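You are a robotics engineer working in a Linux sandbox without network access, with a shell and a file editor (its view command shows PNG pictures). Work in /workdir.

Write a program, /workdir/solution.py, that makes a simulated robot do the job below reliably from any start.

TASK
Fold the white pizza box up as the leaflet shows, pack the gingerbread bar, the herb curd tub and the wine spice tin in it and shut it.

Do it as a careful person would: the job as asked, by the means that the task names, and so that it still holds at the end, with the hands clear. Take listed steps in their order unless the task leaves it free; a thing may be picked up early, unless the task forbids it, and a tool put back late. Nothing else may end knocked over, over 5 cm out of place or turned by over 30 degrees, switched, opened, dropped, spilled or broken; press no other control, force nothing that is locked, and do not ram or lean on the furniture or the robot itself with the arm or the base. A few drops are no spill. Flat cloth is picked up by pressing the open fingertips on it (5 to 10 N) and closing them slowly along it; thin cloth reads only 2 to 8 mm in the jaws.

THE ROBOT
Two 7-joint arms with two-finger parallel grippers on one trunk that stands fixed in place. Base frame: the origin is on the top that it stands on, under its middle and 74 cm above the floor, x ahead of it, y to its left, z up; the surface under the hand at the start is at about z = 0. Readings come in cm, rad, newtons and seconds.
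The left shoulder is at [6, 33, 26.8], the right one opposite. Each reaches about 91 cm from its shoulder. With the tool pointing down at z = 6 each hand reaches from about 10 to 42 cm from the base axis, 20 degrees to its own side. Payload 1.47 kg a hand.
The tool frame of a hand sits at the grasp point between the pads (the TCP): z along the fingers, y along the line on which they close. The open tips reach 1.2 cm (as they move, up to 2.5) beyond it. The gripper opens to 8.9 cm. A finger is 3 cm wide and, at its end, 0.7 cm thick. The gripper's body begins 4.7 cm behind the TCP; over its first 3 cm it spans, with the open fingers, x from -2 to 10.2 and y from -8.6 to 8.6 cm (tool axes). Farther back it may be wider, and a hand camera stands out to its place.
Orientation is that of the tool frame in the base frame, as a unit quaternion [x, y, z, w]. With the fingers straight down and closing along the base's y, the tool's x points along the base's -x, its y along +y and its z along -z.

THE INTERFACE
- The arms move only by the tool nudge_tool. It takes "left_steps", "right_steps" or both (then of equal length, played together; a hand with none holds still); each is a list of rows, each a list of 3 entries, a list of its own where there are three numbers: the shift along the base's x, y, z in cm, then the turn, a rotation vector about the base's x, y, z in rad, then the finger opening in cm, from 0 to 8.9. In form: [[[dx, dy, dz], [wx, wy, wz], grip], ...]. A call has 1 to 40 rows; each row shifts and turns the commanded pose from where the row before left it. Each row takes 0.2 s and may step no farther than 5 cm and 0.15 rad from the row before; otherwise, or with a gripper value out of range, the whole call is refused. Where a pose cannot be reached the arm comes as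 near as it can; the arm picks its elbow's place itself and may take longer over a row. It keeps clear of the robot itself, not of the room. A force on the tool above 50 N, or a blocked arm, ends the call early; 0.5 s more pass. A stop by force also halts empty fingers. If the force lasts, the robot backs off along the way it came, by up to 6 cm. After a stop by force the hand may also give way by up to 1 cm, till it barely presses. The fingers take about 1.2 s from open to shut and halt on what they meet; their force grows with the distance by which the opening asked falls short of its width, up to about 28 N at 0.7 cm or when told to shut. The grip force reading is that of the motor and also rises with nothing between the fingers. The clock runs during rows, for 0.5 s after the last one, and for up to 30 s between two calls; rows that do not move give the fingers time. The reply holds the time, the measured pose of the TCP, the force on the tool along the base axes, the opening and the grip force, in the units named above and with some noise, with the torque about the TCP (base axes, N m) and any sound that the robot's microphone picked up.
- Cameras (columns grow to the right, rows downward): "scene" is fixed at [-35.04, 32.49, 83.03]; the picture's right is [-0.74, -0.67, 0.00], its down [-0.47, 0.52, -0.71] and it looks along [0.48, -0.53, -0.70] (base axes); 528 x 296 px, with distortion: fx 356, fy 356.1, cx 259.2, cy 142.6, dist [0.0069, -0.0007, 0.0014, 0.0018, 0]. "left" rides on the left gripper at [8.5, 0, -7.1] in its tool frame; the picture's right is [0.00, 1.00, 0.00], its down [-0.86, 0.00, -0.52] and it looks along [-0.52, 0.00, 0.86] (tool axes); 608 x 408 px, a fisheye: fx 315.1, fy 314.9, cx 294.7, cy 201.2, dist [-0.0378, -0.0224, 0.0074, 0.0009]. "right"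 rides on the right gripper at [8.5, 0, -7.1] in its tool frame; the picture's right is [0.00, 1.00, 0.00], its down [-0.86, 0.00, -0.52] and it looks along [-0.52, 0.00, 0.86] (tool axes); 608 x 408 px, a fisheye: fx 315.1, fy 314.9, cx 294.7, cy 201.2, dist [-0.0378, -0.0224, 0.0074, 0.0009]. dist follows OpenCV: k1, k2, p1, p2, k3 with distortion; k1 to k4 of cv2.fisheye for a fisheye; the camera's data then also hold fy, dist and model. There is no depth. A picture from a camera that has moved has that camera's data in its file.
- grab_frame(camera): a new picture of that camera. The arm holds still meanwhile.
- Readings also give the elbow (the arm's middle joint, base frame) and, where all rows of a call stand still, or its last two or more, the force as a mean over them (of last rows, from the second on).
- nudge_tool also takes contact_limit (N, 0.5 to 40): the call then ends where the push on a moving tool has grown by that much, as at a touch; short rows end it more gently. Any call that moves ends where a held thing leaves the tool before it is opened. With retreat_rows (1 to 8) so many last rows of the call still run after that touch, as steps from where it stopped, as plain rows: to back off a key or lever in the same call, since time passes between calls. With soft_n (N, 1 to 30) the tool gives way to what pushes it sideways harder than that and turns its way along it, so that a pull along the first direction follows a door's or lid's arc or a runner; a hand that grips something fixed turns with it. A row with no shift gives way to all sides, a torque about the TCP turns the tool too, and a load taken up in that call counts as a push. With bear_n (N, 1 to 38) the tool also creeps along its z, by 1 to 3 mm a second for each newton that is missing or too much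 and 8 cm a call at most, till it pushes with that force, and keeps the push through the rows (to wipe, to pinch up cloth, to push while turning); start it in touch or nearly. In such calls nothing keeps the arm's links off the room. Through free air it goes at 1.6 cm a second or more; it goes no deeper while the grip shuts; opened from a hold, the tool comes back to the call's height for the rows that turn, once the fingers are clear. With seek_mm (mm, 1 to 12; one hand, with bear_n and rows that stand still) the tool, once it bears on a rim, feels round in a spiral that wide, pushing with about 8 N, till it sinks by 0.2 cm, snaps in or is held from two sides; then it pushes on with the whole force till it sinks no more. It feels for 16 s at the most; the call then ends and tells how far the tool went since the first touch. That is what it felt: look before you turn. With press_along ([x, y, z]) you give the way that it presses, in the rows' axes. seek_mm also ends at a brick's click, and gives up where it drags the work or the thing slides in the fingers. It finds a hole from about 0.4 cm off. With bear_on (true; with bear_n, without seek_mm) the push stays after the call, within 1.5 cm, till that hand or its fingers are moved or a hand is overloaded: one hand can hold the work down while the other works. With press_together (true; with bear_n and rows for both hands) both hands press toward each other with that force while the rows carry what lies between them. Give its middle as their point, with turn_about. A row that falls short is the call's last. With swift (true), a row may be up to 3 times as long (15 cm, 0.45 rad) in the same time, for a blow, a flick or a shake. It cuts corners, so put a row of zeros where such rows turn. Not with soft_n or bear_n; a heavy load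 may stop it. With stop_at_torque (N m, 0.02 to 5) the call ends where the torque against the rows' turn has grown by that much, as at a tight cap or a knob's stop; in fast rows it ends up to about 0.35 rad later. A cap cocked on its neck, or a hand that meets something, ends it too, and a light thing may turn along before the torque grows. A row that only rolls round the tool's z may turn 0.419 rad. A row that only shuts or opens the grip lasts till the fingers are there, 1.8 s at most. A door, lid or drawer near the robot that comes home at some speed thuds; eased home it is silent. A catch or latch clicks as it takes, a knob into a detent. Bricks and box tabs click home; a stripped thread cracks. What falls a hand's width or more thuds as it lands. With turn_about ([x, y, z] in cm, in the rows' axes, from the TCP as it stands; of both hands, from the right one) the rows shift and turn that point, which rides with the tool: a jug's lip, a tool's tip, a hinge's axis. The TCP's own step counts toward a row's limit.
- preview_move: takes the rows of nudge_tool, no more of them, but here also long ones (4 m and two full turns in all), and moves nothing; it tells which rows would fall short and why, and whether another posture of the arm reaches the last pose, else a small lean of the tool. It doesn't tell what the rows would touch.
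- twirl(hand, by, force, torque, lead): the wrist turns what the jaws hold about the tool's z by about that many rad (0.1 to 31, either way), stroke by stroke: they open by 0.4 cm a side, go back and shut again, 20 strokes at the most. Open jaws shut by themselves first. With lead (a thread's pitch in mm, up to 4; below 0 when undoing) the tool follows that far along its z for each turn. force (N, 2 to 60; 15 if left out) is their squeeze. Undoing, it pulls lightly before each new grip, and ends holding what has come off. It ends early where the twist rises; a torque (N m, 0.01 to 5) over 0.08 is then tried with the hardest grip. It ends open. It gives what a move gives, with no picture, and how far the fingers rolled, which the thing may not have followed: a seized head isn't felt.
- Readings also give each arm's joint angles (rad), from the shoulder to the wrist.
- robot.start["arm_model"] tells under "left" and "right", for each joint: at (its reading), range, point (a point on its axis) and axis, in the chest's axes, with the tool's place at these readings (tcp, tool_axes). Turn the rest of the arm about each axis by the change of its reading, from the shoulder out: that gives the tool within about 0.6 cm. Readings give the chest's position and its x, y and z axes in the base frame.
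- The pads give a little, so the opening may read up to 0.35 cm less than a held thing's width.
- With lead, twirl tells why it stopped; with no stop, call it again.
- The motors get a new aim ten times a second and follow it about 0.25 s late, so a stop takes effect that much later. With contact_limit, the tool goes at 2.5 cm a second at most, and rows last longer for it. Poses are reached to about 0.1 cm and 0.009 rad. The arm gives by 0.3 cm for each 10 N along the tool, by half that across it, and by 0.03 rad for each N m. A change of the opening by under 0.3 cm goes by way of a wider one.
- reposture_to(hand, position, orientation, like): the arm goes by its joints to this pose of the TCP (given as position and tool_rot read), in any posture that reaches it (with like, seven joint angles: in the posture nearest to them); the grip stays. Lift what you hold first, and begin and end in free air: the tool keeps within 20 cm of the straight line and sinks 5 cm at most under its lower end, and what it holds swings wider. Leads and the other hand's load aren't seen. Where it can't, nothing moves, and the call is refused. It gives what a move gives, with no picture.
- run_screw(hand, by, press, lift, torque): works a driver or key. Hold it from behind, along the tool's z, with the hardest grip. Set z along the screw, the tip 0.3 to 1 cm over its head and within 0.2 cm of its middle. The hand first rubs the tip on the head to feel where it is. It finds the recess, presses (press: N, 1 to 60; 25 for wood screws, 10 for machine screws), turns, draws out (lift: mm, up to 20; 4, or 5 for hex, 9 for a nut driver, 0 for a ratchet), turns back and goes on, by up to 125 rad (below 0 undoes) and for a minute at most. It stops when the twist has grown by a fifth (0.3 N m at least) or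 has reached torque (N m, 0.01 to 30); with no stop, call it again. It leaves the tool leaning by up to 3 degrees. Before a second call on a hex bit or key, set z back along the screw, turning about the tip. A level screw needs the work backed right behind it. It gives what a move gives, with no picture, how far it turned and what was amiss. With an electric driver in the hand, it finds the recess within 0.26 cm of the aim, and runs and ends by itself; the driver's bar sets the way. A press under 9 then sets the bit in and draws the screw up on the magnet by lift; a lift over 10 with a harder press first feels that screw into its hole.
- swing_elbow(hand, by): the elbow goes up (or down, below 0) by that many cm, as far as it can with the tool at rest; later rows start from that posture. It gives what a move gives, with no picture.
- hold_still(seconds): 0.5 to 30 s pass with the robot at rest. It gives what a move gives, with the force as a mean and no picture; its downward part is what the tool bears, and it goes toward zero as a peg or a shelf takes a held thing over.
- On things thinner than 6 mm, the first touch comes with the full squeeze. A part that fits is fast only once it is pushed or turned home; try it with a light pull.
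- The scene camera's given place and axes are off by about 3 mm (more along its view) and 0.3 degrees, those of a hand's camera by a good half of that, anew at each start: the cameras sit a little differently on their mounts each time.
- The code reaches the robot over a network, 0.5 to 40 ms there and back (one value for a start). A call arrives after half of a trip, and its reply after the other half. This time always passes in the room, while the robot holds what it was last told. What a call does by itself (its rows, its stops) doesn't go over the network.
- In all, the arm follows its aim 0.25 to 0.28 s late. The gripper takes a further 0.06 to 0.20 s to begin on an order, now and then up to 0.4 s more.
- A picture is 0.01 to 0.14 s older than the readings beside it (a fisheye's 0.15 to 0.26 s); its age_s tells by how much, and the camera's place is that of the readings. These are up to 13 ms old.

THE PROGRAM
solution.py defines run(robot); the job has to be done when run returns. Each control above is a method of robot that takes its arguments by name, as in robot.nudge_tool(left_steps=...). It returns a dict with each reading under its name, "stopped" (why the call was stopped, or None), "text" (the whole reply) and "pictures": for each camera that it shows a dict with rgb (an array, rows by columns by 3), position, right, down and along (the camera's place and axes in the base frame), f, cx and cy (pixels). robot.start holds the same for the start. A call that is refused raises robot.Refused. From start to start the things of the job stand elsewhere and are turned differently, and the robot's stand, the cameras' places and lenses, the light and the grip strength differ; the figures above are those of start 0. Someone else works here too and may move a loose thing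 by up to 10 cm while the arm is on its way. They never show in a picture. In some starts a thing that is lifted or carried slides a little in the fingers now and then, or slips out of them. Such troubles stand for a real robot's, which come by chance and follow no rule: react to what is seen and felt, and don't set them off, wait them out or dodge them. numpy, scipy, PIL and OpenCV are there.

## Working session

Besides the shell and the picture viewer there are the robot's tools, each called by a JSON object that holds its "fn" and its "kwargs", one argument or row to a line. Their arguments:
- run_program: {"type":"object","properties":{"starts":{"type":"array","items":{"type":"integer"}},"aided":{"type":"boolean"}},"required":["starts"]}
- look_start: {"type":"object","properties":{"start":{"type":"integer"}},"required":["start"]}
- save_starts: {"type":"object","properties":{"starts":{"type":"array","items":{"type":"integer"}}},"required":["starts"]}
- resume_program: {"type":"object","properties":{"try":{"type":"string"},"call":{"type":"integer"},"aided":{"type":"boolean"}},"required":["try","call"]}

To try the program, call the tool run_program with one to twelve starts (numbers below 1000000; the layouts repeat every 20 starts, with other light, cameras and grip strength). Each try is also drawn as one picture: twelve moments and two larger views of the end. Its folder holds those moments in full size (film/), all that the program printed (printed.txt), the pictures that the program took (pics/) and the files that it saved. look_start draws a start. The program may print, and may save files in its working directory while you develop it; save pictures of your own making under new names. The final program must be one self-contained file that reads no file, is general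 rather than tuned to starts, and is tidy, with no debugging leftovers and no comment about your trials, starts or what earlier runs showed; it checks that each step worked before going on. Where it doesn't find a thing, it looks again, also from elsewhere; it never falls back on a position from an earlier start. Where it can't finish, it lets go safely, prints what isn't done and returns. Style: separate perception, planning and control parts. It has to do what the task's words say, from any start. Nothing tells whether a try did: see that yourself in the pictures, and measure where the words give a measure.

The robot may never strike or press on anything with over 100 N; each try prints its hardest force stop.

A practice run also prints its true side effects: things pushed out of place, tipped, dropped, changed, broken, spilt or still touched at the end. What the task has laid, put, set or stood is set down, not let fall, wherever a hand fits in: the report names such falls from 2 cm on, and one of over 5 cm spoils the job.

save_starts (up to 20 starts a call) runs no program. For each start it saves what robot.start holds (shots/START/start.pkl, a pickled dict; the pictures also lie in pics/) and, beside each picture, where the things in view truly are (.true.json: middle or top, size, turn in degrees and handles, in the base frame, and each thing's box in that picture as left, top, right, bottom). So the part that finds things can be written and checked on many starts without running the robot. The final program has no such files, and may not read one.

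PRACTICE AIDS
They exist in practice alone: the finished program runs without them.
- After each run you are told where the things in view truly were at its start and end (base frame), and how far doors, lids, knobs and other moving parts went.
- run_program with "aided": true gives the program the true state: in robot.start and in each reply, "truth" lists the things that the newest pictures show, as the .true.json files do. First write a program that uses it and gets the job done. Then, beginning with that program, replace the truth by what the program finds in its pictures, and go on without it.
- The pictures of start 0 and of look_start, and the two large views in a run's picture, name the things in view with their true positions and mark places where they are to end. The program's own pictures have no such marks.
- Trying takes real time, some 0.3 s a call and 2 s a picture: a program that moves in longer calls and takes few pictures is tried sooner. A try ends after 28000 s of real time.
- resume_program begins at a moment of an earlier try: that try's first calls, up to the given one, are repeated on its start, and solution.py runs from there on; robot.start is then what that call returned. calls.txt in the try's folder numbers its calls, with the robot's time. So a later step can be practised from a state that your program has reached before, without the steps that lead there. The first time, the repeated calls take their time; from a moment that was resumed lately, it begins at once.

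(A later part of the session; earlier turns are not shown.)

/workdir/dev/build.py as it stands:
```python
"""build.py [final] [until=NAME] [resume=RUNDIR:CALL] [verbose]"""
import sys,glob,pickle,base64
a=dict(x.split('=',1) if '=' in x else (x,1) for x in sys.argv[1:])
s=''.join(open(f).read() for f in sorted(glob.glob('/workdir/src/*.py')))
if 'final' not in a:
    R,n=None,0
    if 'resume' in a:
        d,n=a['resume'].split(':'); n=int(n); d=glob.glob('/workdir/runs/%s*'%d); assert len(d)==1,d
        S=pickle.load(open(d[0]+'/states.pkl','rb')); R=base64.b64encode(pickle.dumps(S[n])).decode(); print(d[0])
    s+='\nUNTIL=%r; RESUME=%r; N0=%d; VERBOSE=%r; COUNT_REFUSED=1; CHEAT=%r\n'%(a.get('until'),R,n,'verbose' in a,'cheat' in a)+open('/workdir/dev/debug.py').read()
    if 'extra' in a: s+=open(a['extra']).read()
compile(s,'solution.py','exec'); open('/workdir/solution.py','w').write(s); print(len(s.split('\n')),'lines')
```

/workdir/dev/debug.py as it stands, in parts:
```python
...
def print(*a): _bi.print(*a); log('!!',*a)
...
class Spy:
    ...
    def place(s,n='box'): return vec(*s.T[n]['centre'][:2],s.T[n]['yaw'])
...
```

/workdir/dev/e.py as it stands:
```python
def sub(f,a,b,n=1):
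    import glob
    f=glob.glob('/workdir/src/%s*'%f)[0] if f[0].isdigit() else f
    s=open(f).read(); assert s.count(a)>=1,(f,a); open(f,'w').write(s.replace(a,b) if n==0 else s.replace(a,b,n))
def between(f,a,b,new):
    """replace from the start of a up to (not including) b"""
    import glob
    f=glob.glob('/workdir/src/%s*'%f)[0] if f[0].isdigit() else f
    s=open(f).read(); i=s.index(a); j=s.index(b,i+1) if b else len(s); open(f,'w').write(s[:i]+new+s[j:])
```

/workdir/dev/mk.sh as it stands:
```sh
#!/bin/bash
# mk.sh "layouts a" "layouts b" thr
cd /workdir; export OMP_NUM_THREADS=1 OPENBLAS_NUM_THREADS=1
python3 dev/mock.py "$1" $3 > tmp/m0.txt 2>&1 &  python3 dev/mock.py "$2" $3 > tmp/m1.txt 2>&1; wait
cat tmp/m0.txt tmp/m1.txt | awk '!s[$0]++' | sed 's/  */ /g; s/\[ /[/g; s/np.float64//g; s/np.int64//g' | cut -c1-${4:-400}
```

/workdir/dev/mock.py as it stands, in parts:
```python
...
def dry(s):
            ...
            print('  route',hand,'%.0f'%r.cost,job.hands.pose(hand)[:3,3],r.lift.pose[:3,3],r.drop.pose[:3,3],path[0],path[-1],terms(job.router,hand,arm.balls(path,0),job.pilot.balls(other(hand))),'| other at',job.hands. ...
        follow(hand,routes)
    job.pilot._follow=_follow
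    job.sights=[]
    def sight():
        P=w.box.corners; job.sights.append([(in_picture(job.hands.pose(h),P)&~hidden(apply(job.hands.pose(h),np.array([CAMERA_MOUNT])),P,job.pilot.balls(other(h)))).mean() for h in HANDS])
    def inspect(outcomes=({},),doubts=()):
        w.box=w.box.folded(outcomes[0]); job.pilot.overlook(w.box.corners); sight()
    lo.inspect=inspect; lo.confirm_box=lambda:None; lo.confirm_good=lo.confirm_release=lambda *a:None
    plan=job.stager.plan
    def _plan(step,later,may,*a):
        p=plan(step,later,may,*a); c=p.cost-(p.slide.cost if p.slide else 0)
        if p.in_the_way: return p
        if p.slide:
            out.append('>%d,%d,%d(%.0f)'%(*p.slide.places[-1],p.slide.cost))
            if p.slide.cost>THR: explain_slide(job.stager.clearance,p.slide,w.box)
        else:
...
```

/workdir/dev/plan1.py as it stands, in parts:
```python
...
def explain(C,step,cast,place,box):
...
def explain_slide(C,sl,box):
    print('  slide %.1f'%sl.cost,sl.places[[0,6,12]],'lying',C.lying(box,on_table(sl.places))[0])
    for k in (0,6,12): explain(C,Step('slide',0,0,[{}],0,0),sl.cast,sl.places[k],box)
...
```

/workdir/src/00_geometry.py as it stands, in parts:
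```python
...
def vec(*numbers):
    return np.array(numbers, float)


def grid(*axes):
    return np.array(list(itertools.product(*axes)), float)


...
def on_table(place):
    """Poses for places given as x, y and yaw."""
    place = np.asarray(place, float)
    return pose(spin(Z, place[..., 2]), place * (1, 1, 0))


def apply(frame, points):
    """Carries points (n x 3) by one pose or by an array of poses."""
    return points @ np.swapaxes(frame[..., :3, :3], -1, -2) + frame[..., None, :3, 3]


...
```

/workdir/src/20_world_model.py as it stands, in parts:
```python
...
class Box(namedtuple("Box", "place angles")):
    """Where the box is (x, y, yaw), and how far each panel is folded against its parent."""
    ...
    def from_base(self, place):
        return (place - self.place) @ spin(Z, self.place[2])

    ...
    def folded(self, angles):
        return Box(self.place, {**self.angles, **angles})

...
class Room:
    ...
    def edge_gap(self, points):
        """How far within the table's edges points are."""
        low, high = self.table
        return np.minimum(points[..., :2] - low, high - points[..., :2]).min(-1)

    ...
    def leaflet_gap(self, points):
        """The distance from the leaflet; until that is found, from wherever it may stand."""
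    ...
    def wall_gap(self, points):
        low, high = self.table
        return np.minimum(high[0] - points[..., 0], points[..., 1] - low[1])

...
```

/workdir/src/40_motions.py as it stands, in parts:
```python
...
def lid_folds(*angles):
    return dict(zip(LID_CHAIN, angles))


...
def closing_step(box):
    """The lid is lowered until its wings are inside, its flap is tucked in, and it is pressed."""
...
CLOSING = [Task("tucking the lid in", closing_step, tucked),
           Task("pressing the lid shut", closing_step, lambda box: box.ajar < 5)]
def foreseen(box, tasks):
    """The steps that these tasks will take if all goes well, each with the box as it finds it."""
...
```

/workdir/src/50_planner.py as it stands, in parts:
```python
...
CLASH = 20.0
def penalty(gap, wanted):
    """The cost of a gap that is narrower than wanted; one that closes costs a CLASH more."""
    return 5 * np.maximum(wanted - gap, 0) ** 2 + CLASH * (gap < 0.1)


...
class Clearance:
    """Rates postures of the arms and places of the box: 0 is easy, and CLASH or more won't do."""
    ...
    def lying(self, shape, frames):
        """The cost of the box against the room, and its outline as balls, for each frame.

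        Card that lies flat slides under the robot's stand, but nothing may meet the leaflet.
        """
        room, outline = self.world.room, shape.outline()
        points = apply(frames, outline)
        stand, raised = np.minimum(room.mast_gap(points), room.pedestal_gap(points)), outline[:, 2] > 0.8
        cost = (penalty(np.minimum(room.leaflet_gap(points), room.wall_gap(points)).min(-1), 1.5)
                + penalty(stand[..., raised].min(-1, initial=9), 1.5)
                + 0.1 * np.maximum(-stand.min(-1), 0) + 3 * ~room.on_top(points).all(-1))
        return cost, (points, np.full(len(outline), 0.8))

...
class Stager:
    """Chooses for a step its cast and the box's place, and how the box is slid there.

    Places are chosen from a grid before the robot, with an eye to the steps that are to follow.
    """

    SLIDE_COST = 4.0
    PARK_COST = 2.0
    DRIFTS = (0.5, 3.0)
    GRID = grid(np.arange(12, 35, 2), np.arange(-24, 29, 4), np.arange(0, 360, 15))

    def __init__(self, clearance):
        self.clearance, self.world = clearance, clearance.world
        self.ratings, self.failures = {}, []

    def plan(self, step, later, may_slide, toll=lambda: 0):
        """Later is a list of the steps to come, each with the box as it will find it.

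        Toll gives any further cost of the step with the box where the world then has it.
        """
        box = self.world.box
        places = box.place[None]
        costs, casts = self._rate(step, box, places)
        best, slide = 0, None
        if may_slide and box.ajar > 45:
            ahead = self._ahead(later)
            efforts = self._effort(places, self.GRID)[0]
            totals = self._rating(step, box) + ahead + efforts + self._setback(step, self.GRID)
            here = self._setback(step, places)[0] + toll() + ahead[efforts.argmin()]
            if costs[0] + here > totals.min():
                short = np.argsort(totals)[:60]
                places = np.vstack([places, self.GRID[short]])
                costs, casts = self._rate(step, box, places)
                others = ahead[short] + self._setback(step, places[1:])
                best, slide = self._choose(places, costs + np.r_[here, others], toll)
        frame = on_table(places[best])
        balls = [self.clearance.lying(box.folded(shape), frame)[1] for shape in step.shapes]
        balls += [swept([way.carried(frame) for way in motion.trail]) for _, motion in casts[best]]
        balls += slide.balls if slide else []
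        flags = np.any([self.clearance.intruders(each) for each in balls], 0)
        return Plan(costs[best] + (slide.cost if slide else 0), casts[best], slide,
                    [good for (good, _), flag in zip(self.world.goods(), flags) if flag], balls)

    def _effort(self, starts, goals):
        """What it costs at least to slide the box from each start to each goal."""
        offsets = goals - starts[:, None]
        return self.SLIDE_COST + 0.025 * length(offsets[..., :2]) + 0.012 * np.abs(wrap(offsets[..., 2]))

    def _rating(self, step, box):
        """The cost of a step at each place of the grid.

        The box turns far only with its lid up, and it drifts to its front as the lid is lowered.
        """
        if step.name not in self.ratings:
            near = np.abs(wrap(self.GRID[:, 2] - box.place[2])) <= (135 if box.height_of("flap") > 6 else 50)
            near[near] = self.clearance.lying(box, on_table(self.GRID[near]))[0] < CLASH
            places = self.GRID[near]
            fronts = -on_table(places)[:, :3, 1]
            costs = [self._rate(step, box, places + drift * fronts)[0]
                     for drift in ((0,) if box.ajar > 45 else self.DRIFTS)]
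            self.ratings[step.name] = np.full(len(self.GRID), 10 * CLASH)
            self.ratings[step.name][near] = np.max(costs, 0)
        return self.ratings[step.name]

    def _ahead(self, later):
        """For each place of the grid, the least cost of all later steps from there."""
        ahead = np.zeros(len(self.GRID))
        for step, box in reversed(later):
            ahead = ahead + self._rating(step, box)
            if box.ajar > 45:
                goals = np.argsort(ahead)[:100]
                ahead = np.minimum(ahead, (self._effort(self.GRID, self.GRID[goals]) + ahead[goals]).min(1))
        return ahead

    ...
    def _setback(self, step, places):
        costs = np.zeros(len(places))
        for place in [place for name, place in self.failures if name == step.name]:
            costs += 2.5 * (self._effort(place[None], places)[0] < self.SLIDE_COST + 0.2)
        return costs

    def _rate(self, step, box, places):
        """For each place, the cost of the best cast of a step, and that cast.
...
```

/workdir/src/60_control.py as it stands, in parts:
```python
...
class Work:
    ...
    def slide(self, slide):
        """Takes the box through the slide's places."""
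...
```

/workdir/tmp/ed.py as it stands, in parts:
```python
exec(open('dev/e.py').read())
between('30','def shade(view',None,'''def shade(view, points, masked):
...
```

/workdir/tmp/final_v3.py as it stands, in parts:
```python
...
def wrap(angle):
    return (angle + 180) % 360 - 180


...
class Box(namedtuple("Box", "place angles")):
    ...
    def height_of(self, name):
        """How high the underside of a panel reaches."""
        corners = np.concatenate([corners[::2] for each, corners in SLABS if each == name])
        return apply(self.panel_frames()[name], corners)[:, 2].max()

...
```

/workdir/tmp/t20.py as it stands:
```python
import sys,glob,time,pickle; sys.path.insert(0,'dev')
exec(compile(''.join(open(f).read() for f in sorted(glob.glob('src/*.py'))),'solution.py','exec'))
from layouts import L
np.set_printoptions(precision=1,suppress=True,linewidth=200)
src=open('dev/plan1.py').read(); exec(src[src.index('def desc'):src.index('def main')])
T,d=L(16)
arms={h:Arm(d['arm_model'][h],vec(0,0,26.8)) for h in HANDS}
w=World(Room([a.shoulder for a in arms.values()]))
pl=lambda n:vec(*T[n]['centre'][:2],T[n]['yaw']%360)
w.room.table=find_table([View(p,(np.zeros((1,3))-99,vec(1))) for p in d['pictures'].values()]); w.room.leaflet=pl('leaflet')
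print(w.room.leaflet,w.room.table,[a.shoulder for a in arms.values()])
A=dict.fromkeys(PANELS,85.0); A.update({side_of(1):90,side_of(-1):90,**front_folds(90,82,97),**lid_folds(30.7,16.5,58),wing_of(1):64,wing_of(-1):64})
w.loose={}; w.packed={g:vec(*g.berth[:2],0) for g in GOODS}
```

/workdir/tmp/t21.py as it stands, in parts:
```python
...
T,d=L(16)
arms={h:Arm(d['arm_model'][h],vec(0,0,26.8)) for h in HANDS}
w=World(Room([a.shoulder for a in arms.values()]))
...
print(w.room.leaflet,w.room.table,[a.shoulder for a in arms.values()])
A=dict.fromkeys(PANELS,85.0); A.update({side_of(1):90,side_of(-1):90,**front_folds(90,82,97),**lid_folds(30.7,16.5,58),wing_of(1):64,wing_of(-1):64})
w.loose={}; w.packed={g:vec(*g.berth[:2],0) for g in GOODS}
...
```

```bash
cd /workdir && grep -n "def edge_gap" -A5 src/20*.py; grep -n "^def penalty" -A6 src/*.py; python3 - <<'E'
exec(open('dev/e.py').read())
sub('50','np.arange(-24, 29, 4)','np.arange(-24, 41, 4)')
sub('50','''        cost = (penalty(np.minimum(room.leaflet_gap(points), room.wall_gap(points)).min(-1), 1.5)
''','''        cost = (penalty(np.minimum(room.leaflet_gap(points), room.wall_gap(points)).min(-1), 1.5)
                + penalty(room.edge_gap(frames[..., :3, 3]) - 7, 2)
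''')
sub('50','''        Card that lies flat slides under the robot's stand, but nothing may meet the leaflet.
''','''        Card that lies flat slides under the robot's stand, but nothing may meet the leaflet,
        and the base has to stay on the table.
''')
E
sed -i 's/^A=dict.fromkeys(PANELS,85.0);/A=dict.fromkeys(PANELS,85.0); A["base"]=0;/' tmp/t20.py; cp tmp/t20.py tmp/t21.py; cat >> tmp/t21.py <<'E'
w.box=Box(vec(17.8,15.9,255),A)
st=Stager(Clearance(w,arms))
step=closing_step(w.box); later=foreseen(w.box.folded(step.outcomes[0]),CLOSING)
p=st.plan(step,later,True); print(p.cost,p.slide.cost,p.slide.places[::3])
E
python3 tmp/t21.py; time dev/mk.sh "(16,4,8,9,10,15,19,0,1,2)" "(3,5,6,7,11,12,13,14,17,18)" 99 420
```

```text
216:    def edge_gap(self, points):
217-        """How far within the table's edges points are."""
218-        low, high = self.table
219-        return np.minimum(points[..., :2] - low, high - points[..., :2]).min(-1)
220-
221-    def on_top(self, points, margin=0.0):
src/50_planner.py:10:def penalty(gap, wanted):
src/50_planner.py-11-    """The cost of a gap that is narrower than wanted; one that closes costs a CLASH more."""
src/50_planner.py-12-    return 5 * np.maximum(wanted - gap, 0) ** 2 + CLASH * (gap < 0.1)
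src/50_planner.py-13-
src/50_planner.py-14-
src/50_planner.py-15-def beyond(value, soft, hard):
src/50_planner.py-16-    """The cost of a value that passes a soft limit on its way to a hard one."""
[ 43.5   0.2 257. ] (array([ -7., -50.]), array([62., 69.])) [array([ 6. , 33. , 26.8]), array([  6. , -33. ,  26.8])]
24.787454792845722 8.411399504594112 [[ 17.8  15.9 255. ]
 [ 20.9  27.6 251.2]
 [ 23.9  36.  247.5]
 [ 26.9  39.6 243.8]
 [ 30.   40.  240. ]]
Traceback (most recent call last):
 File "/workdir/dev/mock.py", line 88, in <module>
 for s in eval(sys.argv[1]): dry(s)
 ~~~^^^
 File "/workdir/dev/mock.py", line 85, in dry
 inspect(); job.run()
 ~~~~~~~^^
 File "solution.py", line 2675, in run
 while self.tasks:
 File "solution.py", line 2593, in survey
 room.leaflet = find_leaflet(views, room)
 ^^^^^^^^^^^^^^^^^^^^^^^^^^^^^^^
 File "solution.py", line 2583, in view_from_above
 def survey(self):
 ^^^^^^
 File "solution.py", line 2577, in snap
 File "solution.py", line 2059, in rest
 def picture(self, camera):
 ^^^^^^^
AttributeError: 'Fake' object has no attribute 'hold_still'
real	0m1.211s
user	0m2.195s
sys	0m0.186s
```

```bash
cd /workdir && sed -i 's/lo.inspect=inspect; /lo.inspect=inspect; lo.survey=lambda:None; /' dev/mock.py && time dev/mk.sh "(16,4,8,9,10,15,19,0,1,2)" "(3,5,6,7,11,12,13,14,17,18)" 99 460
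```

```text
Still running in the background as job /tmp/bash_jobs.1000/ee2b64d6b9a5 (pid 15312).
```

```bash
cd /workdir; cat tmp/m0.txt tmp/m1.txt | sed 's/  */ /g; s/np.float64//g' | cut -c1-420
```

```text
16 99s v1 sight 0.97 0.90 >16,16,180(3) peelL1 >18,16,165(4) sideL3 hL:46,38(1) >24,16,165(0) peelR1 sideR4 >18,12,150(1) earL4 wL:16,56(1) >30,40,135(2) earL2 earR1 hL:48,34(2) >24,16,165(1) earR2 peelL2 rontL4 >30,40,165(1) lidR4 >30,36,150(0) lidR3 >16,4,180(1) lidR2 >16,16,270(0) wingL3 wingL3 pkR0 gL:20,16(8) >16,12,255(0) pkR2 hL:12,9(5) pkR1 wL:14,15(5) >22,16,255(3) lidL8 flapL4 lidR0
4 140s v1 sight 0.94 0.90 peelL3 >30,4,150(4) sideL0 peelR1 sideR0 earL1 earL4 earR1 earR1 peelL0 rontL1 >28,4,165(0) lidR1 lidR2 lidR1 >32,16,270(0) wingL0 wingR2 >34,12,255(0) pkR0 gR:38,10(10) pkR1 hL:30,9(6) pkR1 wL:32,15(5) lidL2 flapR0 lidL0
8 88s v3 sight 0.96 0.95 >12,-8,165(4) peelL3 sideL3 hL:48,10(2) wR:48,22(1) >24,16,165(1) peelR1 sideR1 earL2 >22,-4,165(1) earL4 >26,8,135(1) earR2 earR1 peelL1 rontL3 >24,8,165(1) lidR4 lidR5 lidR4 >30,20,285(0) wingL0 wingL1 >26,20,270(0) pkR0 gR:30,20(7) >34,24,180(0) pkR1 hL:30,26(4) pkR1 wR:37,26(4) lidL3 flapL0 lidR0
9 117s v1 sight 0.97 0.97 peelR5 >14,-8,165(3) sideL3 wL:48,32(2) >24,16,165(1) peelR2 sideR1 earL2 >20,-3,165(1) earL6 earR5 >24,12,150(1) earR2 peelL1 rontL3 >24,12,165(0) lidR4 >20,0,180(0) lidR1 lidR1 >16,4,165(0) wingR1 >32,32,195(2) wingR1 pkR0 gR:12,6(7) pkR0 gR:33,27(7) >30,32,255(0) pkR1 hL:26,29(10) >32,28,210(0) pkR1 wL:33,31(3) lidL4 flapL1 lidR0
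10 112s v3 sight 0.94 0.88 >20,4,165(2) peelL1 sideL0 peelR3 wL:48,34(1) >28,12,150(0) sideR0 earL1 >34,12,135(0) earL2 >30,12,135(0) earR1 earR1 peelL0 rontL2 >26,8,165(0) lidR2 lidR4 >32,24,150(0) lidR1 wingR2 >34,20,195(0) wingR1 pkR0 gR:35,15(18) pkR1 hR:30,21(8) pkR1 wL:36,23(3) lidL2 flapL1 lidR0
3 100s v0 sight 0.99 0.97 peelL2 sideR3 gR:48,-46(1) >24,-12,195(0) peelL1 sideL0 earL3 >30,-20,180(0) earL2 earR1 >30,-12,180(1) earL4 peelL2 rontL2 >24,4,180(0) lidR1 lidR1 lidR1 wingR3 wingR3 >26,-4,165(0) pkL0 gR:24,-8(4) pkL2 hL:23,0(6) pkL1 wL:29,-2(3) lidR4 flapL1 lidL0
5 104s v4 sight 0.95 0.88 >20,4,165(2) peelL1 sideL0 peelR3 >26,12,150(0) sideR0 >34,20,135(0) earL0 earL2 earR1 earR1 peelL0 rontL2 >20,4,180(0) lidR2 lidR2 lidR2 >30,24,285(2) wingL0 wingL1 pkR0 gR:34,25(6) pkR1 hL:28,20(5) >34,20,285(0) pkR1 wL:30,22(7) lidL2 flapR0 lidR0
6 98s v1 sight 0.97 1.00 gR:30,-44(3) peelL1 sideL1 >24,4,180(0) peelR1 sideL3 earL2 >24,0,180(0) earL3 earR2 earR3 peelL4 rontL3 lidR1 lidR1 lidR1 >20,0,270(0) wingL1 wingR1 pkL0 gR:24,0(3) >26,0,180(0) pkR2 hR:22,2(6) pkR1 wL:29,2(3) lidR2 flapL2 lidL0
7 114s v1 sight 0.97 0.93 peelR2 >20,-12,165(3) sideR1 >24,-12,180(0) peelL1 sideL1 hR:34,-52(4) >34,12,135(1) earL1 earL2 earR1 earR0 peelL0 rontL1 >30,4,165(0) lidR0 lidR1 lidR1 >24,-4,165(0) wingR3 wingR2 >34,24,285(1) pkR0 gR:38,25(4) pkR1 hR:32,20(2) pkR1 wL:30,26(3) lidL2 flapL3 lidR0
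11 105s v0 sight 0.95 0.82 peelR2 sideR2 hL:50,26(1) >28,11,165(0) peelR1 sideR0 earL1 >26,-4,165(0) earL3 >28,8,150(1) earR1 earR1 peelL0 rontL1 >20,4,180(0) lidR2 lidR2 lidR1 wingR3 >22,-4,165(0) wingR2 pkL0 gR:20,-8(16) >24,0,180(0) pkR2 hL:20,2(2) pkR1 wR:27,2(5) lidL2 flapL2 lidL0
```

```bash
cd /workdir && kill -- -$(cat /tmp/bash_jobs.1000/ee2b64d6b9a5/pid); python3 - <<'E'
exec(open('dev/e.py').read())
sub('50','''                + penalty(room.edge_gap(frames[..., :3, 3]) - 7, 2)
''','''                + penalty(room.edge_gap(middles) - 7, 2) + 0.25 * np.maximum(middles[..., 1] - 28, 0)
''')
sub('50','''        points = apply(frames, outline)
        stand''','''        points, middles = apply(frames, outline), frames[..., :3, 3]
        stand''')
sub('50','''        Card that lies flat slides under the robot's stand, but nothing may meet the leaflet,
        and the base has to stay on the table.
''','''        Card that lies flat slides under the robot's stand, but nothing may meet the leaflet.
        The base has to stay on the table, and where it can, between the arms.
''')
E
python3 tmp/t21.py; time dev/mk.sh "(16,)" "(9,)" 99 460
```

```text
[ 43.5   0.2 257. ] (array([ -7., -50.]), array([62., 69.])) [array([ 6. , 33. , 26.8]), array([  6. , -33. ,  26.8])]
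30.330713763615012 10.954658475363399 [[ 17.8  15.9 255. ]
 [ 20.9  27.6 251.2]
 [ 23.9  36.  247.5]
 [ 26.9  39.6 243.8]
 [ 30.   40.  240. ]]
16 90s v2 sight 0.97 0.93 >16,16,180(3) peelL1 >18,16,165(4) sideL3 hL:46,38(1) >24,16,165(0) peelR1 sideR4 >18,12,150(1) earL4 wL:26,52(1) hL:48,56(1) >34,32,135(1) earL2 >22,16,165(0) earL3 earR4 peelL2 >32,32,150(1) rontL3 lidR8 >28,32,165(0) lidR5 >16,4,180(0) lidR2 >16,16,270(0) wingL3 wingL3 pkR0 gL:20,16(8) pkR1 hL:13,12(8) >20,16,270(0) pkR1 wL:17,19(5) >22,16,255(3) lidL8 flapL4 lidR0
maxrss MB 418.34765625
9 153s v1 sight 0.97 0.97 peelR5 >14,-8,165(3) sideL3 wL:48,32(2) >24,16,165(1) peelR2 sideR1 earL2 >20,-3,165(1) earL6 earR5 >24,12,150(1) earR2 peelL1 rontL3 >24,12,165(0) lidR4 lidR4 >16,4,180(1) lidR2 wingR2 >20,-4,165(0) wingR2 pkL0 gR:36,-48(4) pkL0 gR:18,-8(16) pkR2 hL:17,0(9) pkL2 wL:23,-2(3) >32,28,210(3) lidL4 flapL2 lidR1
maxrss MB 396.140625
real	2m33.531s
user	3m56.191s
sys	0m5.264s
```

```bash
cd /workdir && grep -n "RESUME" -A12 dev/debug.py | cut -c1-200 | tail -32; cat >> tmp/t21.py <<'E'
c,casts=st._rate(step,w.box,p.slide.places[-1:]); print(c); explain(st.clearance,step,casts[0],p.slide.places[-1],w.box)
explain_slide(st.clearance,p.slide,w.box)
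r=st._rating(step,w.box)+st._ahead(later); i=np.argsort(r)[:8]; print(r[i],st.GRID[i].astype(int).tolist())
E
python3 tmp/t21.py | sed 's/j5.*//' | cut -c1-220
```

```text
131:if RESUME:
132:    _S=_pk.loads(_b64.b64decode(RESUME))
133-    def _survey(self):
134-        w=self.world; G={g.name:g for g in GOODS}
135-        w.box=Box(*_S['box']); w.loose={G[n]:p for n,p in _S['loose'].items()}; w.packed={G[n]:p for n,p in _S['packed'].items()}
136-        w.room.table=_S['table']; w.room.leaflet=_S['leaflet']; SPY.job.tasks=SPY.job.tasks[-_S['left']:]
137-    Lookout.survey=_survey
138-_run=run
139-def run(robot):
140-    global SPY
141-    SPY=Spy(robot); t0=_time.time()
142:    if RESUME: SPY.start.update(_S['start'])
143-    try: _run(SPY)
144-    except _Enough: log('enough')
145-    except Exception: log(_tb.format_exc()); raise
146-    log('END cpu %.0f real %.0f'%(_time.process_time(),_time.time()-t0),SPY.angles())
[ 43.5   0.2 257. ] (array([ -7., -50.]), array([62., 69.])) [array([ 6. , 33. , 26.8]), array([  6. , -33. ,  26.8])]
30.330713763615012 10.954658475363399 [[ 17.8  15.9 255. ]
 [ 20.9  27.6 251.2]
 [ 23.9  36.  247.5]
 [ 26.9  39.6 243.8]
 [ 30.   40.  240. ]]
[19.4]
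  lower the lid with its wings inside [ 30.  40. 240.] lying [10.6, 3.0, 3.0]
    left WingPeg tip[-12.3  18.7  11.4] cam[-1.   0.  -0.1] own 1.2 box 1.9(k6 b1) c [0. 0. 0. 0. 0. 0. 0. 0.] leaf 13.0 mast 18.8 ped 14.2 tab 8.5 
    right WingPeg tip[12.3 18.7 11.3] cam[-1.   0.   0.2] own 1.7 box 2.0(k6 b3) c [0.  0.  4.7 0.  0.  0.  0.1 0.1] leaf 1.0 mast 7.1 ped 2.1 tab 8.4 
    hands 2.6 arms 1.0 (np.int64(6), np.int64(30)) (np.int64(7), np.int64(12))
  slide 11.0 [[ 17.8  15.9 255. ]
 [ 23.9  36.  247.5]
 [ 30.   40.  240. ]] lying [ 0.   3.4  4.6  4.8  8.3  8.3 10.   3.5  2.7  3.5  5.2  7.5 10.6]
  slide [ 17.8  15.9 255. ] lying [0.0]
    right SideGrip tip[8.1 0.  2.2] cam[0. 1. 0.] own 0.0 box 4.0(k1 b18) c [0. 0.] leaf 12.7 mast 6.0 ped 14.8 tab 5.9 
  slide [ 23.9  36.  247.5] lying [10.0]
    right SideGrip tip[8.1 0.  2.2] cam[0. 1. 0.] own 0.0 box 4.0(k1 b18) c [0. 0.] leaf 12.4 mast 6.4 ped 2.5 tab 5.9 
  slide [ 30.  40. 240.] lying [10.6]
    right SideGrip tip[8.1 0.  2.2] cam[0. 1. 0.] own 0.0 box 4.0(k1 b18) c [0. 0.] leaf 9.9 mast 6.8 ped 7.6 tab 5.9 
[43.1 47.  51.  58.1 61.5 63.5 64.1 76. ] [[30, 40, 225], [30, 40, 240], [32, 40, 240], [28, 40, 240], [22, 12, 180], [18, 4, 30], [16, 12, 240], [20, 4, 180]]
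```

```bash
cd /workdir && cp tmp/t20.py tmp/t21.py && cat >> tmp/t21.py <<'E'
Stager.GRID=grid(np.arange(8,49,2),np.arange(-48,49,4),np.arange(0,360,15))
for stance in eval(sys.argv[1]):
    t=time.time()
    A.update(lid_folds(*stance)); w.box=Box(vec(17.8,15.9,255),A)
    st=Stager(Clearance(w,arms))
    step=closing_step(w.box); later=foreseen(w.box.folded(step.outcomes[0]),CLOSING)
    print([s.name for s,_ in later])
    r=st._rating(step,w.box); a=st._ahead(later)
    for x in (r,r+a):
        i=np.argsort(x)[:12]; print(x[i],r[i],st.GRID[i].astype(int).tolist())
    print(time.time()-t)
    for p in (st.GRID[i[0]],vec(20,12,255),vec(22,16,255)):
        c,casts=st._rate(step,w.box,p[None]); print(c); explain(st.clearance,step,casts[0],p,w.box)
        for s,b in later:
          for dr in (0.5,3):
            q=p-dr*on_table(p)[:3,1]; c,casts=st._rate(s,b,q[None]); print('   ->',s.name,dr,c)
E
python3 tmp/t21.py "[(30.7,16.5,58),(36,16,58)]" | sed 's/j5.*//' | cut -c1-330
```

```text
[ 43.5   0.2 257. ] (array([ -7., -50.]), array([62., 69.])) [array([ 6. , 33. , 26.8]), array([  6. , -33. ,  26.8])]
['tuck in the flap', 'press the lid shut']
[ 5.5  5.8  6.2  6.3  7.   7.4  7.7  8.3  8.5  9.1  9.7 10.2] [ 5.5  5.8  6.2  6.3  7.   7.4  7.7  8.3  8.5  9.1  9.7 10.2] [[32, 44, 255], [30, 44, 255], [26, 40, 270], [24, 36, 285], [22, 28, 255], [28, 44, 255], [24, 32, 285], [26, 36, 285], [28, 40, 270], [30, 40, 270], [24, 36, 270], [20, 24, 240]]
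[43.1 47.  51.  58.1 61.5 63.5 64.1 76.  78.5 79.5 80.5 80.8] [33.5 37.1 41.6 48.4 58.1 61.9 60.6 72.9 72.1 75.1 78.1 76.7] [[30, 40, 225], [30, 40, 240], [32, 40, 240], [28, 40, 240], [22, 12, 180], [18, 4, 30], [16, 12, 240], [20, 4, 180], [38, 36, 120], [18, 12, 255], [22, 4, 180], [18, 4, 15]]
18.928410530090332
[86.9]
  lower the lid with its wings inside [ 30.  40. 225.] lying [3.2, 3.0, 3.0]
    left WingPeg tip[-12.3  18.7  11.4] cam[-1.   0.  -0.1] own 0.5 box 2.0(k6 b1) c [0. 0. 0. 0. 0. 0. 0. 0.] leaf 10.0 mast 18.6 ped 13.7 tab 9.3 
    right WingPeg tip[12.3 18.7 11.3] cam[-1.   0.   0.2] own 1.7 box 2.0(k6 b3) c [0.  0.  0.  0.  0.  0.  8.6 8.5] leaf 5.2 mast 5.2 ped 0.9 tab 8.4 
    hands 3.0 arms -1.8 (np.int64(6), np.int64(30)) (np.int64(6), np.int64(23))
   -> tuck in the flap 0.5 [4.7]
   -> tuck in the flap 3 [5.1]
   -> press the lid shut 0.5 [3.7]
   -> press the lid shut 3 [4.3]
[70.6]
  lower the lid with its wings inside [ 20.  12. 255.] lying [49.0, 0.0, 0.0]
    left WingPeg tip[-12.3  18.7  11.4] cam[-1.   0.  -0.1] own 1.2 box 1.9(k6 b1) c [ 0.  13.4 11.6  0.   1.4  2.2  2.3  0.8] leaf 0.4 mast 18.5 ped 3.2 tab 8.5 
    right WingPeg tip[12.3 18.7 11.3] cam[-1.   0.   0.2] own 1.7 box 2.0(k6 b3) c [0.  4.2 5.3 0.  0.  0.  1.9 0. ] leaf 1.0 mast 0.9 ped 8.0 tab 8.4 
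    hands 2.6 arms 2.6 (np.int64(5), np.int64(17)) (np.int64(5), np.int64(18))
   -> tuck in the flap 0.5 [24.8]
   -> tuck in the flap 3 [23.7]
   -> press the lid shut 0.5 [0.]
   -> press the lid shut 3 [0.]
[131.]
  lower the lid with its wings inside [ 22.  16. 255.] lying [75.9, 0.0, 0.0]
    left WingPeg tip[-12.3  18.7  11.4] cam[-1.   0.  -0.1] own 1.2 box 1.9(k6 b1) c [ 0.  11.4 50.3  0.   1.3  2.1  2.   0.6] leaf -0.5 mast 18.4 ped 3.0 tab 8.5 
    right WingPeg tip[12.3 18.8 11.3] cam[-1.  -0.   0.2] own 1.0 box 2.0(k6 b3) c [0.  2.  2.7 0.  0.  0.  0.6 0. ] leaf 1.3 mast 3.3 ped 11.5 tab 9.1 
    hands 3.0 arms 3.0 (np.int64(5), np.int64(17)) (np.int64(4), np.int64(18))
   -> tuck in the flap 0.5 [4.]
   -> tuck in the flap 3 [4.]
   -> press the lid shut 0.5 [0.]
   -> press the lid shut 3 [0.]
['tuck in the flap', 'press the lid shut']
[5.  5.  5.2 5.2 5.5 5.5 5.8 5.8 6.2 6.3 6.3 6.4] [5.  5.  5.2 5.2 5.5 5.5 5.8 5.8 6.2 6.3 6.3 6.4] [[34, 44, 255], [30, 40, 270], [22, 24, 255], [22, 28, 255], [32, 44, 255], [26, 36, 285], [24, 28, 255], [30, 44, 255], [26, 40, 270], [32, 44, 240], [24, 36, 285], [20, 24, 240]]
[17.7 24.5 41.4 42.9 46.2 46.3 47.5 52.4 52.6 53.7 54.1 56.7] [ 7.8 15.1 32.6 33.3 38.5 39.3 38.  43.6 46.5 44.9  9.4 46.9] [[30, 40, 240], [32, 40, 240], [36, 40, 120], [30, 40, 225], [18, 12, 270], [30, 36, 225], [28, 36, 240], [32, 40, 210], [36, 36, 120], [34, 40, 225], [20, 12, 255], [28, 40, 240]]
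19.75670289993286
[7.8]
  lower the lid with its wings inside [ 30.  40. 240.] lying [3.7, 3.0, 3.0]
    left WingPeg tip[-12.3  17.7  12.2] cam[-1.   0.  -0.1] own 1.2 box 1.9(k6 b1) c [0. 0. 0. 0. 0. 0. 0. 0.] leaf 13.7 mast 18.8 ped 14.2 tab 8.5 
    right WingPeg tip[12.3 17.7 12.1] cam[-1.   0.   0.2] own 1.7 box 2.0(k6 b3) c [0.  0.  0.  0.  0.  0.  0.1 0.1] leaf 2.3 mast 7.1 ped 2.1 tab 8.4 
    hands 2.6 arms 1.0 (np.int64(6), np.int64(30)) (np.int64(7), np.int64(12))
   -> tuck in the flap 0.5 [5.4]
   -> tuck in the flap 3 [5.6]
   -> press the lid shut 0.5 [3.7]
   -> press the lid shut 3 [4.2]
[9.4]
  lower the lid with its wings inside [ 20.  12. 255.] lying [2.2, 0.0, 0.0]
    left WingPeg tip[-12.3  17.7  12.2] cam[-1.   0.  -0.1] own 1.2 box 1.9(k6 b1) c [0.  0.7 0.3 0.  1.4 2.2 2.3 0.8] leaf 1.6 mast 18.5 ped 3.2 tab 8.5 
    right WingPeg tip[12.3 17.7 12.1] cam[-1.   0.   0.2] own 1.7 box 2.0(k6 b3) c [0.  0.  0.  0.  0.  0.  1.9 0. ] leaf 2.3 mast 0.9 ped 8.0 tab 8.4 
    hands 2.6 arms 2.6 (np.int64(5), np.int64(17)) (np.int64(5), np.int64(18))
   -> tuck in the flap 0.5 [24.8]
   -> tuck in the flap 3 [23.7]
   -> press the lid shut 0.5 [0.]
   -> press the lid shut 3 [0.]
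[42.5]
  lower the lid with its wings inside [ 22.  16. 255.] lying [32.7, 0.0, 0.0]
    left WingPeg tip[-12.3  17.7  12.2] cam[-1.   0.  -0.1] own 1.2 box 1.9(k6 b1) c [0.  2.4 7.  0.  1.3 2.1 2.  0.6] leaf 0.8 mast 18.4 ped 3.0 tab 8.5 
    right WingPeg tip[12.3 17.7 12.1] cam[-1.  -0.   0.2] own 1.0 box 2.0(k6 b3) c [0.  0.1 0.1 0.  0.  0.  0.6 0. ] leaf 2.6 mast 3.3 ped 11.5 tab 9.1 
    hands 3.0 arms 3.0 (np.int64(5), np.int64(17)) (np.int64(4), np.int64(18))
   -> tuck in the flap 0.5 [4.]
   -> tuck in the flap 3 [4.]
   -> press the lid shut 0.5 [0.]
   -> press the lid shut 3 [0.]
```

```bash
cd /workdir && cp tmp/t20.py tmp/t21.py && cat >> tmp/t21.py <<'E'
G0=Stager.GRID
for stance in eval(sys.argv[1]):
    t=time.time(); Stager.GRID=G0
    A.update(lid_folds(*stance)); w.box=Box(vec(17.8,15.9,255),A)
    st=Stager(Clearance(w,arms))
    step=closing_step(w.box); later=foreseen(w.box.folded(step.outcomes[0]),CLOSING)
    x=st._rating(step,w.box)+st._ahead(later)
    Stager.GRID=(G0[np.argsort(x)[:12]][:,None]+grid((-1,0,1),(-2,-1,0,1,2,3),(-5,0,5))).reshape(-1,3)
    st=Stager(Clearance(w,arms))
    r=st._rating(step,w.box); x=r+st._ahead(later)
    i=np.argsort(x)[:8]; print(stance,x[i],r[i],st.GRID[i].astype(int).tolist(),round(time.time()-t))
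    p=st.plan(step,later,True); print(p.cost,p.slide.cost,p.slide.places[-1])
E
python3 tmp/t21.py "[(27,16,58),(30.7,16.5,58),(36,16,58)]" | cut -c1-330
```

```text
[ 43.5   0.2 257. ] (array([ -7., -50.]), array([62., 69.])) [array([ 6. , 33. , 26.8]), array([  6. , -33. ,  26.8])]
(27, 16, 58) [30.6 32.7 32.7 63.9 66.5 67.2 67.4 67.8] [26.8 28.8 28.8 51.9 62.7 61.3 60.3 64.1] [[22, 16, 185], [22, 15, 185], [22, 15, 185], [16, 14, 245], [18, 1, 15], [18, -1, 15], [19, 2, 10], [22, 17, 185]] 15
26.9190801351569 0.1602786269112772 [ 22.  16. 185.]
(30.7, 16.5, 58) [18.2 20.3 31.2 31.2 36.9 37.9 37.9 38.6] [13.9 10.2 20.9 20.9 33.6 34.5 35.4 33.1] [[21, 15, 185], [30, 41, 240], [29, 41, 240], [29, 41, 240], [22, 14, 180], [22, 13, 180], [23, 12, 175], [18, 13, 250]] 17
14.251880468434758 0.19593826986160065 [ 22.  14. 180.]
(36, 16, 58) [ 9.6 11.3 12.3 12.8 13.  13.3 13.9 16.2] [6.2 8.  8.  9.2 9.6 8.6 6.2 6.8] [[19, 14, 250], [20, 15, 255], [19, 15, 250], [20, 14, 250], [21, 15, 255], [19, 10, 260], [20, 14, 255], [31, 40, 235]] 16
6.096651615865513 0.0 [ 19.  14. 250.]
```

```bash
cd /workdir && python3 - <<'E'
exec(open('dev/e.py').read())
sub('50','np.arange(-24, 41, 4)','np.arange(-24, 29, 4)')
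sub('50','''                + penalty(room.edge_gap(middles) - 7, 2) + 0.25 * np.maximum(middles[..., 1] - 28, 0)
''','')
sub('50','''        points, middles = apply(frames, outline), frames[..., :3, 3]
''','''        points = apply(frames, outline)
''')
sub('50','''        The base has to stay on the table, and where it can, between the arms.
''','')
sub('50','''np.arange(0, 360, 15))

    def __init__(self, clearance):
        self.clearance, self.world = clearance, clearance.world
        self.ratings''','''np.arange(0, 360, 15))
    CLOSE = grid((-1, 0, 1), np.arange(-3, 4), (-5, 0, 5))

    def __init__(self, clearance):
        self.clearance, self.world = clearance, clearance.world
        self.ratings''')
sub('50','''                short = np.argsort(totals)[:60]
                places = np.vstack([places, self.GRID[short]])
                costs, casts = self._rate(step, box, places)
                others = ahead[short] + self._setback(step, places[1:])
''','''                goals, others = self._shortlist(step, later, np.argsort(totals)[:60], ahead)
                places = np.vstack([places, goals])
                costs, casts = self._rate(step, box, places)
                others = others + self._setback(step, goals)
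''')
sub('50','''    def _effort(self, starts, goals):''','''    def _shortlist(self, step, later, short, ahead):
        """Places of the grid, or close round them if all are tight, and the later steps' cost from each."""
        totals = self._rate(step, self.world.box, self.GRID[short])[0] + ahead[short]
        if totals.min() < ahead.min() + CLASH / 2:
            return self.GRID[short], ahead[short]
        best = short[np.argsort(totals)[:12]]
        close = (self.GRID[best, None] + self.CLOSE).reshape(-1, 3)
        if any(box.ajar > 45 for _, box in later):
            return close, np.repeat(ahead[best], len(self.CLOSE))
        return close, sum((self._drifted(*each, close) for each in later), np.zeros(len(close)))

    def _effort(self, starts, goals):''')
s=open('src/50_planner.py').read()
a=s.index('    def _rating(self, step, box):'); b=s.index('    def _ahead(self, later):')
s=s[:a]+'''    def _rating(self, step, box):
        """The cost of a step at each place of the grid; the box turns far only with its lid up."""
        if step.name not in self.ratings:
            near = np.abs(wrap(self.GRID[:, 2] - box.place[2])) <= (135 if box.height_of("flap") > 6 else 50)
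            near[near] = self.clearance.lying(box, on_table(self.GRID[near]))[0] < CLASH
            self.ratings[step.name] = np.full(len(self.GRID), 10 * CLASH)
            self.ratings[step.name][near] = self._drifted(step, box, self.GRID[near])
        return self.ratings[step.name]

    def _drifted(self, step, box, places):
        """The cost of a step with the box slid to these places; it drifts forward as the lid is lowered."""
        fronts = -on_table(places)[:, :3, 1]
        return np.max([self._rate(step, box, places + drift * fronts)[0]
                       for drift in ((0,) if box.ajar > 45 else self.DRIFTS)], 0)

'''+s[b:]
open('src/50_planner.py','w').write(s)
E
diff <(cat src/*.py) tmp/final_v3.py | grep -c '^[<>]'
cp tmp/t20.py tmp/t21.py && cat >> tmp/t21.py <<'E'
for stance in eval(sys.argv[1]):
  for cached in (0,1):
    t=time.time(); st=Stager(Clearance(w,arms))
    if cached:
        A.update(lid_folds(39,15,58)); w.box=Box(vec(14,15,163),A); step=closing_step(w.box); st._ahead(foreseen(w.box,CLOSING))
    A.update(lid_folds(*stance)); w.box=Box(vec(17.8,15.9,255),A)
    step=closing_step(w.box); later=foreseen(w.box.folded(step.outcomes[0]),CLOSING)
    p=st.plan(step,later,True); q=p.slide.places[-1:]; print(stance,round(p.cost,1),round(p.slide.cost,1),q,[st._drifted(*e,q) for e in later],round(time.time()-t))
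E
python3 tmp/t21.py "[(27,16,58),(30.7,16.5,58),(33,14,58),(36,16,58)]" | cut -c1-330
```

```text
35
[ 43.5   0.2 257. ] (array([ -7., -50.]), array([62., 69.])) [array([ 6. , 33. , 26.8]), array([  6. , -33. ,  26.8])]
(27, 16, 58) 26.9 0.2 [[ 22.  16. 185.]] [array([3.5]), array([0.2])] 18
(27, 16, 58) 29.0 0.2 [[ 22.  15. 185.]] [array([3.6]), array([0.2])] 19
(30.7, 16.5, 58) 14.3 0.2 [[ 22.  14. 180.]] [array([2.9]), array([0.4])] 21
(30.7, 16.5, 58) 14.1 0.2 [[ 21.  15. 185.]] [array([4.]), array([0.3])] 17
(33, 14, 58) 13.9 0.2 [[ 21.  15. 185.]] [array([4.]), array([0.3])] 17
(33, 14, 58) 13.9 0.2 [[ 21.  15. 185.]] [array([4.]), array([0.3])] 14
(36, 16, 58) 6.1 0.0 [[ 19.  14. 250.]] [array([3.4]), array([0.])] 19
(36, 16, 58) 6.1 0.0 [[ 19.  14. 250.]] [array([3.4]), array([0.])] 14
```

```bash
cd /workdir && cp tmp/t20.py tmp/t21.py && cat >> tmp/t21.py <<'E'
A.update(lid_folds(30.7,16.5,58)); b=Box(vec(17.8,15.9,255),A)
P={'gingerbread bar':vec(22.7,14.5,78),'herb curd tub':vec(14.8,13.2,0),'wine spice tin':vec(16.5,19.7,0)}
S={824:dict(box=tuple(b),loose={},packed={n:b.from_base(p) for n,p in P.items()},table=w.room.table,leaflet=w.room.leaflet,left=2,start={k:d[k] for k in('arm_model','chest position')})}
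print(S[824]['packed']); pickle.dump(S,open('runs/086_start316/states.pkl','wb'))
E
python3 tmp/t21.py; python3 dev/build.py verbose resume=086_start316:824
```

```text
[ 43.5   0.2 257. ] (array([ -7., -50.]), array([62., 69.])) [array([ 6. , 33. , 26.8]), array([  6. , -33. ,  26.8])]
{'gingerbread bar': array([   0.1,    5.1, -177. ]), 'herb curd tub': array([   3.4,   -2.2, -255. ]), 'wine spice tin': array([  -3.3,   -2.2, -255. ])}
/workdir/runs/086_start316
2981 lines
```

{"fn": "resume_program", "kwargs": {
  "try": "086_start316",
  "call": 824
}}

```text
start 316: the program ran to its end; ended at 1653 s after 82 calls; force stops 0; side effects: none; picture: runs/087_start316/film.png
truly, at the start (base frame, cm): white pizza box middle [14.2, 15.1, 0.2], turned 163.0 degrees; gingerbread bar middle [16.2, -23.5, 1.0], turned 6.0 degrees; white pizza box inside top [14.2, 14.9, 0.3], turned 163.0 degrees; herb curd tub middle [38.8, 29.7, 1.3], turned -42.0 degrees; wine spice tin middle [29.7, 45.0, 1.1], turned 87.0 degrees; leaflet middle [43.5, 0.2, 13.3], turned -103.0 degrees; white pizza box inner wall middle [19.0, 30.8, 0.2], turned to 0.0 degrees (shut 90.0, open 0.0); white pizza box left front ear middle [27.6, 22.7, 0.2], turned to -0.0 degrees (shut 90.0, open 0.0); white pizza box left side middle [24.3, 12.0, 0.2], turned to 0.0 degrees (shut 90.0, open 0.0); white pizza box left back ear middle [21.1, 1.4, 0.2], turned to 0.0 degrees (shut 90.0, open 0.0); white pizza box wall top middle [18.2, 28.3, 0.2], turned to -0.0 degrees (shut 90.0, open 0.0); white pizza box front wall middle [17.4, 25.7, 0.2], turned to -0.0 degrees (shut 90.0, open 0.0); white pizza box left lid wing middle [17.0, -8.7, 0.2], turned to 0.0 degrees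 (shut 90.0, open 0.0)
truly, at the end (base frame, cm): white pizza box middle [22.2, 14.2, 0.2], turned -180.0 degrees; gingerbread bar middle [22.1, 8.9, 1.3], turned 3.0 degrees; white pizza box inside top [22.2, 14.0, 0.3], turned -180.0 degrees; herb curd tub middle [19.7, 17.2, 1.6], turned -141.0 degrees; wine spice tin middle [25.5, 16.2, 1.4], turned -48.0 degrees; white pizza box lid flap middle [22.3, -11.0, 14.8], turned to 57.9 degrees (shut 90.0, open 0.0); white pizza box wall top middle [22.2, 22.5, 5.0], turned to 82.0 degrees (shut 90.0, open 0.0); white pizza box left lid wing middle [31.8, -5.2, 7.8], turned to 0.4 degrees (shut 90.0, open 0.0); white pizza box front wall middle [22.2, 22.9, 2.6], turned to 89.5 degrees (shut 90.0, open 0.0); white pizza box inner wall middle [22.2, 22.1, 2.7], turned to 97.1 degrees (shut 90.0, open 0.0); white pizza box lid middle [22.3, -5.0, 7.6], turned to 13.5 degrees (shut 90.0, open 0.0); leaflet middle [43.5, 0.2, 13.3], turned -103.0 degrees; white pizza box left side middle [30.4, 14.2, 2.6], turned to 89.5 degrees (shut 90.0, open 0.0); white pizza box right side middle [14.0, 14.2, 2.6], turned to 89.5 degrees (shut 90.0, open 0.0); white pizza box right lid wing middle [12.7, -5.3, 7.8], turned to 0.0 degrees (shut 90.0, open 0.0); white pizza box left back ear middle [27.7, 5.5, 2.6], turned to 83.2 degrees (shut 90.0, open 0.0)
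truly, parts that move: white pizza box inner wall turns from 90 (shut) to 0 (open) degrees: 0 at the start, 0 to 108.5 on the way, 97.1 at the end; white pizza box left front ear turns from 90 (shut) to 0 (open) degrees: -0 at the start, -77.4 to 169.9 on the way, 89.6 at the end; white pizza box left side turns from 90 (shut) to 0 (open) degrees: 0 at the start, 0 to 160.6 on the way, 89.5 at the end; white pizza box left back ear turns from 90 (shut) to 0 (open) degrees: 0 at the start, -77.3 to 161.9 on the way, 83.2 at the end; white pizza box wall top turns from 90 (shut) to 0 (open) degrees: -0 at the start, -0 to 97.5 on the way, 82 at the end; white pizza box front wall turns from 90 (shut) to 0 (open) degrees: -0 at the start, -0 to 90.1 on the way, 89.5 at the end; white pizza box left lid wing turns from 90 (shut) to 0 (open) degrees: 0 at the start, 0 to 0.4 on the way, 0.4 at the end; white pizza box back wall turns from 90 (shut) to 0 (open) degrees: -0 at the start, -0.2 to 90.5 on the way, 26.7 at the end
Could not lower the lid with its wings inside, as there is no room for it.
Could not lower the lid with its wings inside, as there is no room for it.
Could not lower the lid with its wings inside, as there is no room for it.
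Could not lower the lid with its wings inside, as there is no room for it.
Could not lower the lid with its wings inside, as there is no room for it.
Could not lower the lid with its wings inside, as there is no room for it.
Could not lower the lid with its wings inside, as there is no room for it.
Stopped, as tucking the lid in does not succeed. Not done: tucking the lid in, pressing the lid shut.
```

```bash
cd /workdir; grep ">>>" runs/087_start316/all.txt | cut -c1-200; python3 dev/build.py final
```

```text
>>> == lower the lid with its wings inside t1474
>>>   slide R:SideGrip to [ 22.  14. 180.] c0.2+14.1 
>>>   saw [ 22.2  13.8 180.2]
>>>   cast R:WingPeg L:WingPeg c12.4 
>>>   confirm [ 0.  -0.5 -2. ] q0.31
>>>   saw [ 22.4  13.9 179.5] BW=27 Ld=12 F=62
>>> == lower the lid with its wings inside t1557
>>>   cast R:WingPeg L:WingPeg c60.9 
>>> !! Could not lower the lid with its wings inside, as there is no room for it.
>>>   saw [ 22.2  14.  180.2]
>>> NOT felt right
>>> == lower the lid with its wings inside t1566
>>>   cast R:WingPeg L:WingPeg c59.6 
>>> !! Could not lower the lid with its wings inside, as there is no room for it.
>>>   saw [ 22.2  14.  180. ]
>>> NOT felt right
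>>> == lower the lid with its wings inside t1570
>>>   slide R:SideGrip to [ 19.   6. 180.] c0.0+48.2 
>>> !! Could not lower the lid with its wings inside, as there is no room for it.
>>>   saw [ 22.2  14.  180. ]
>>> NOT felt right
>>> == lower the lid with its wings inside t1588
>>>   slide R:SideGrip to [ 19.   6. 180.] c0.0+48.2 
>>> !! Could not lower the lid with its wings inside, as there is no room for it.
>>>   saw [ 22.1  13.9 179.8]
>>> NOT felt right
>>> == lower the lid with its wings inside t1605
>>>   slide R:SideGrip to [ 19.   6. 180.] c0.0+48.2 
>>> !! Could not lower the lid with its wings inside, as there is no room for it.
>>>   saw [ 22.1  13.9 180.8]
>>> NOT felt right
>>> == lower the lid with its wings inside t1621
>>>   slide R:SideGrip to [ 19.   6. 180.] c0.0+48.2 
>>> !! Could not lower the lid with its wings inside, as there is no room for it.
>>>   saw [ 22.3  13.8 180.2]
>>> NOT felt right
>>> == lower the lid with its wings inside t1637
>>>   slide R:SideGrip to [ 19.   6. 180.] c0.0+48.2 
>>> !! Could not lower the lid with its wings inside, as there is no room for it.
>>>   saw [ 22.2  13.9 180.8]
>>> NOT felt right
>>> !! Stopped, as tucking the lid in does not succeed. Not done: tucking the lid in, pressing the lid shut.
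>>> END cpu 94 real 231 
2833 lines
```

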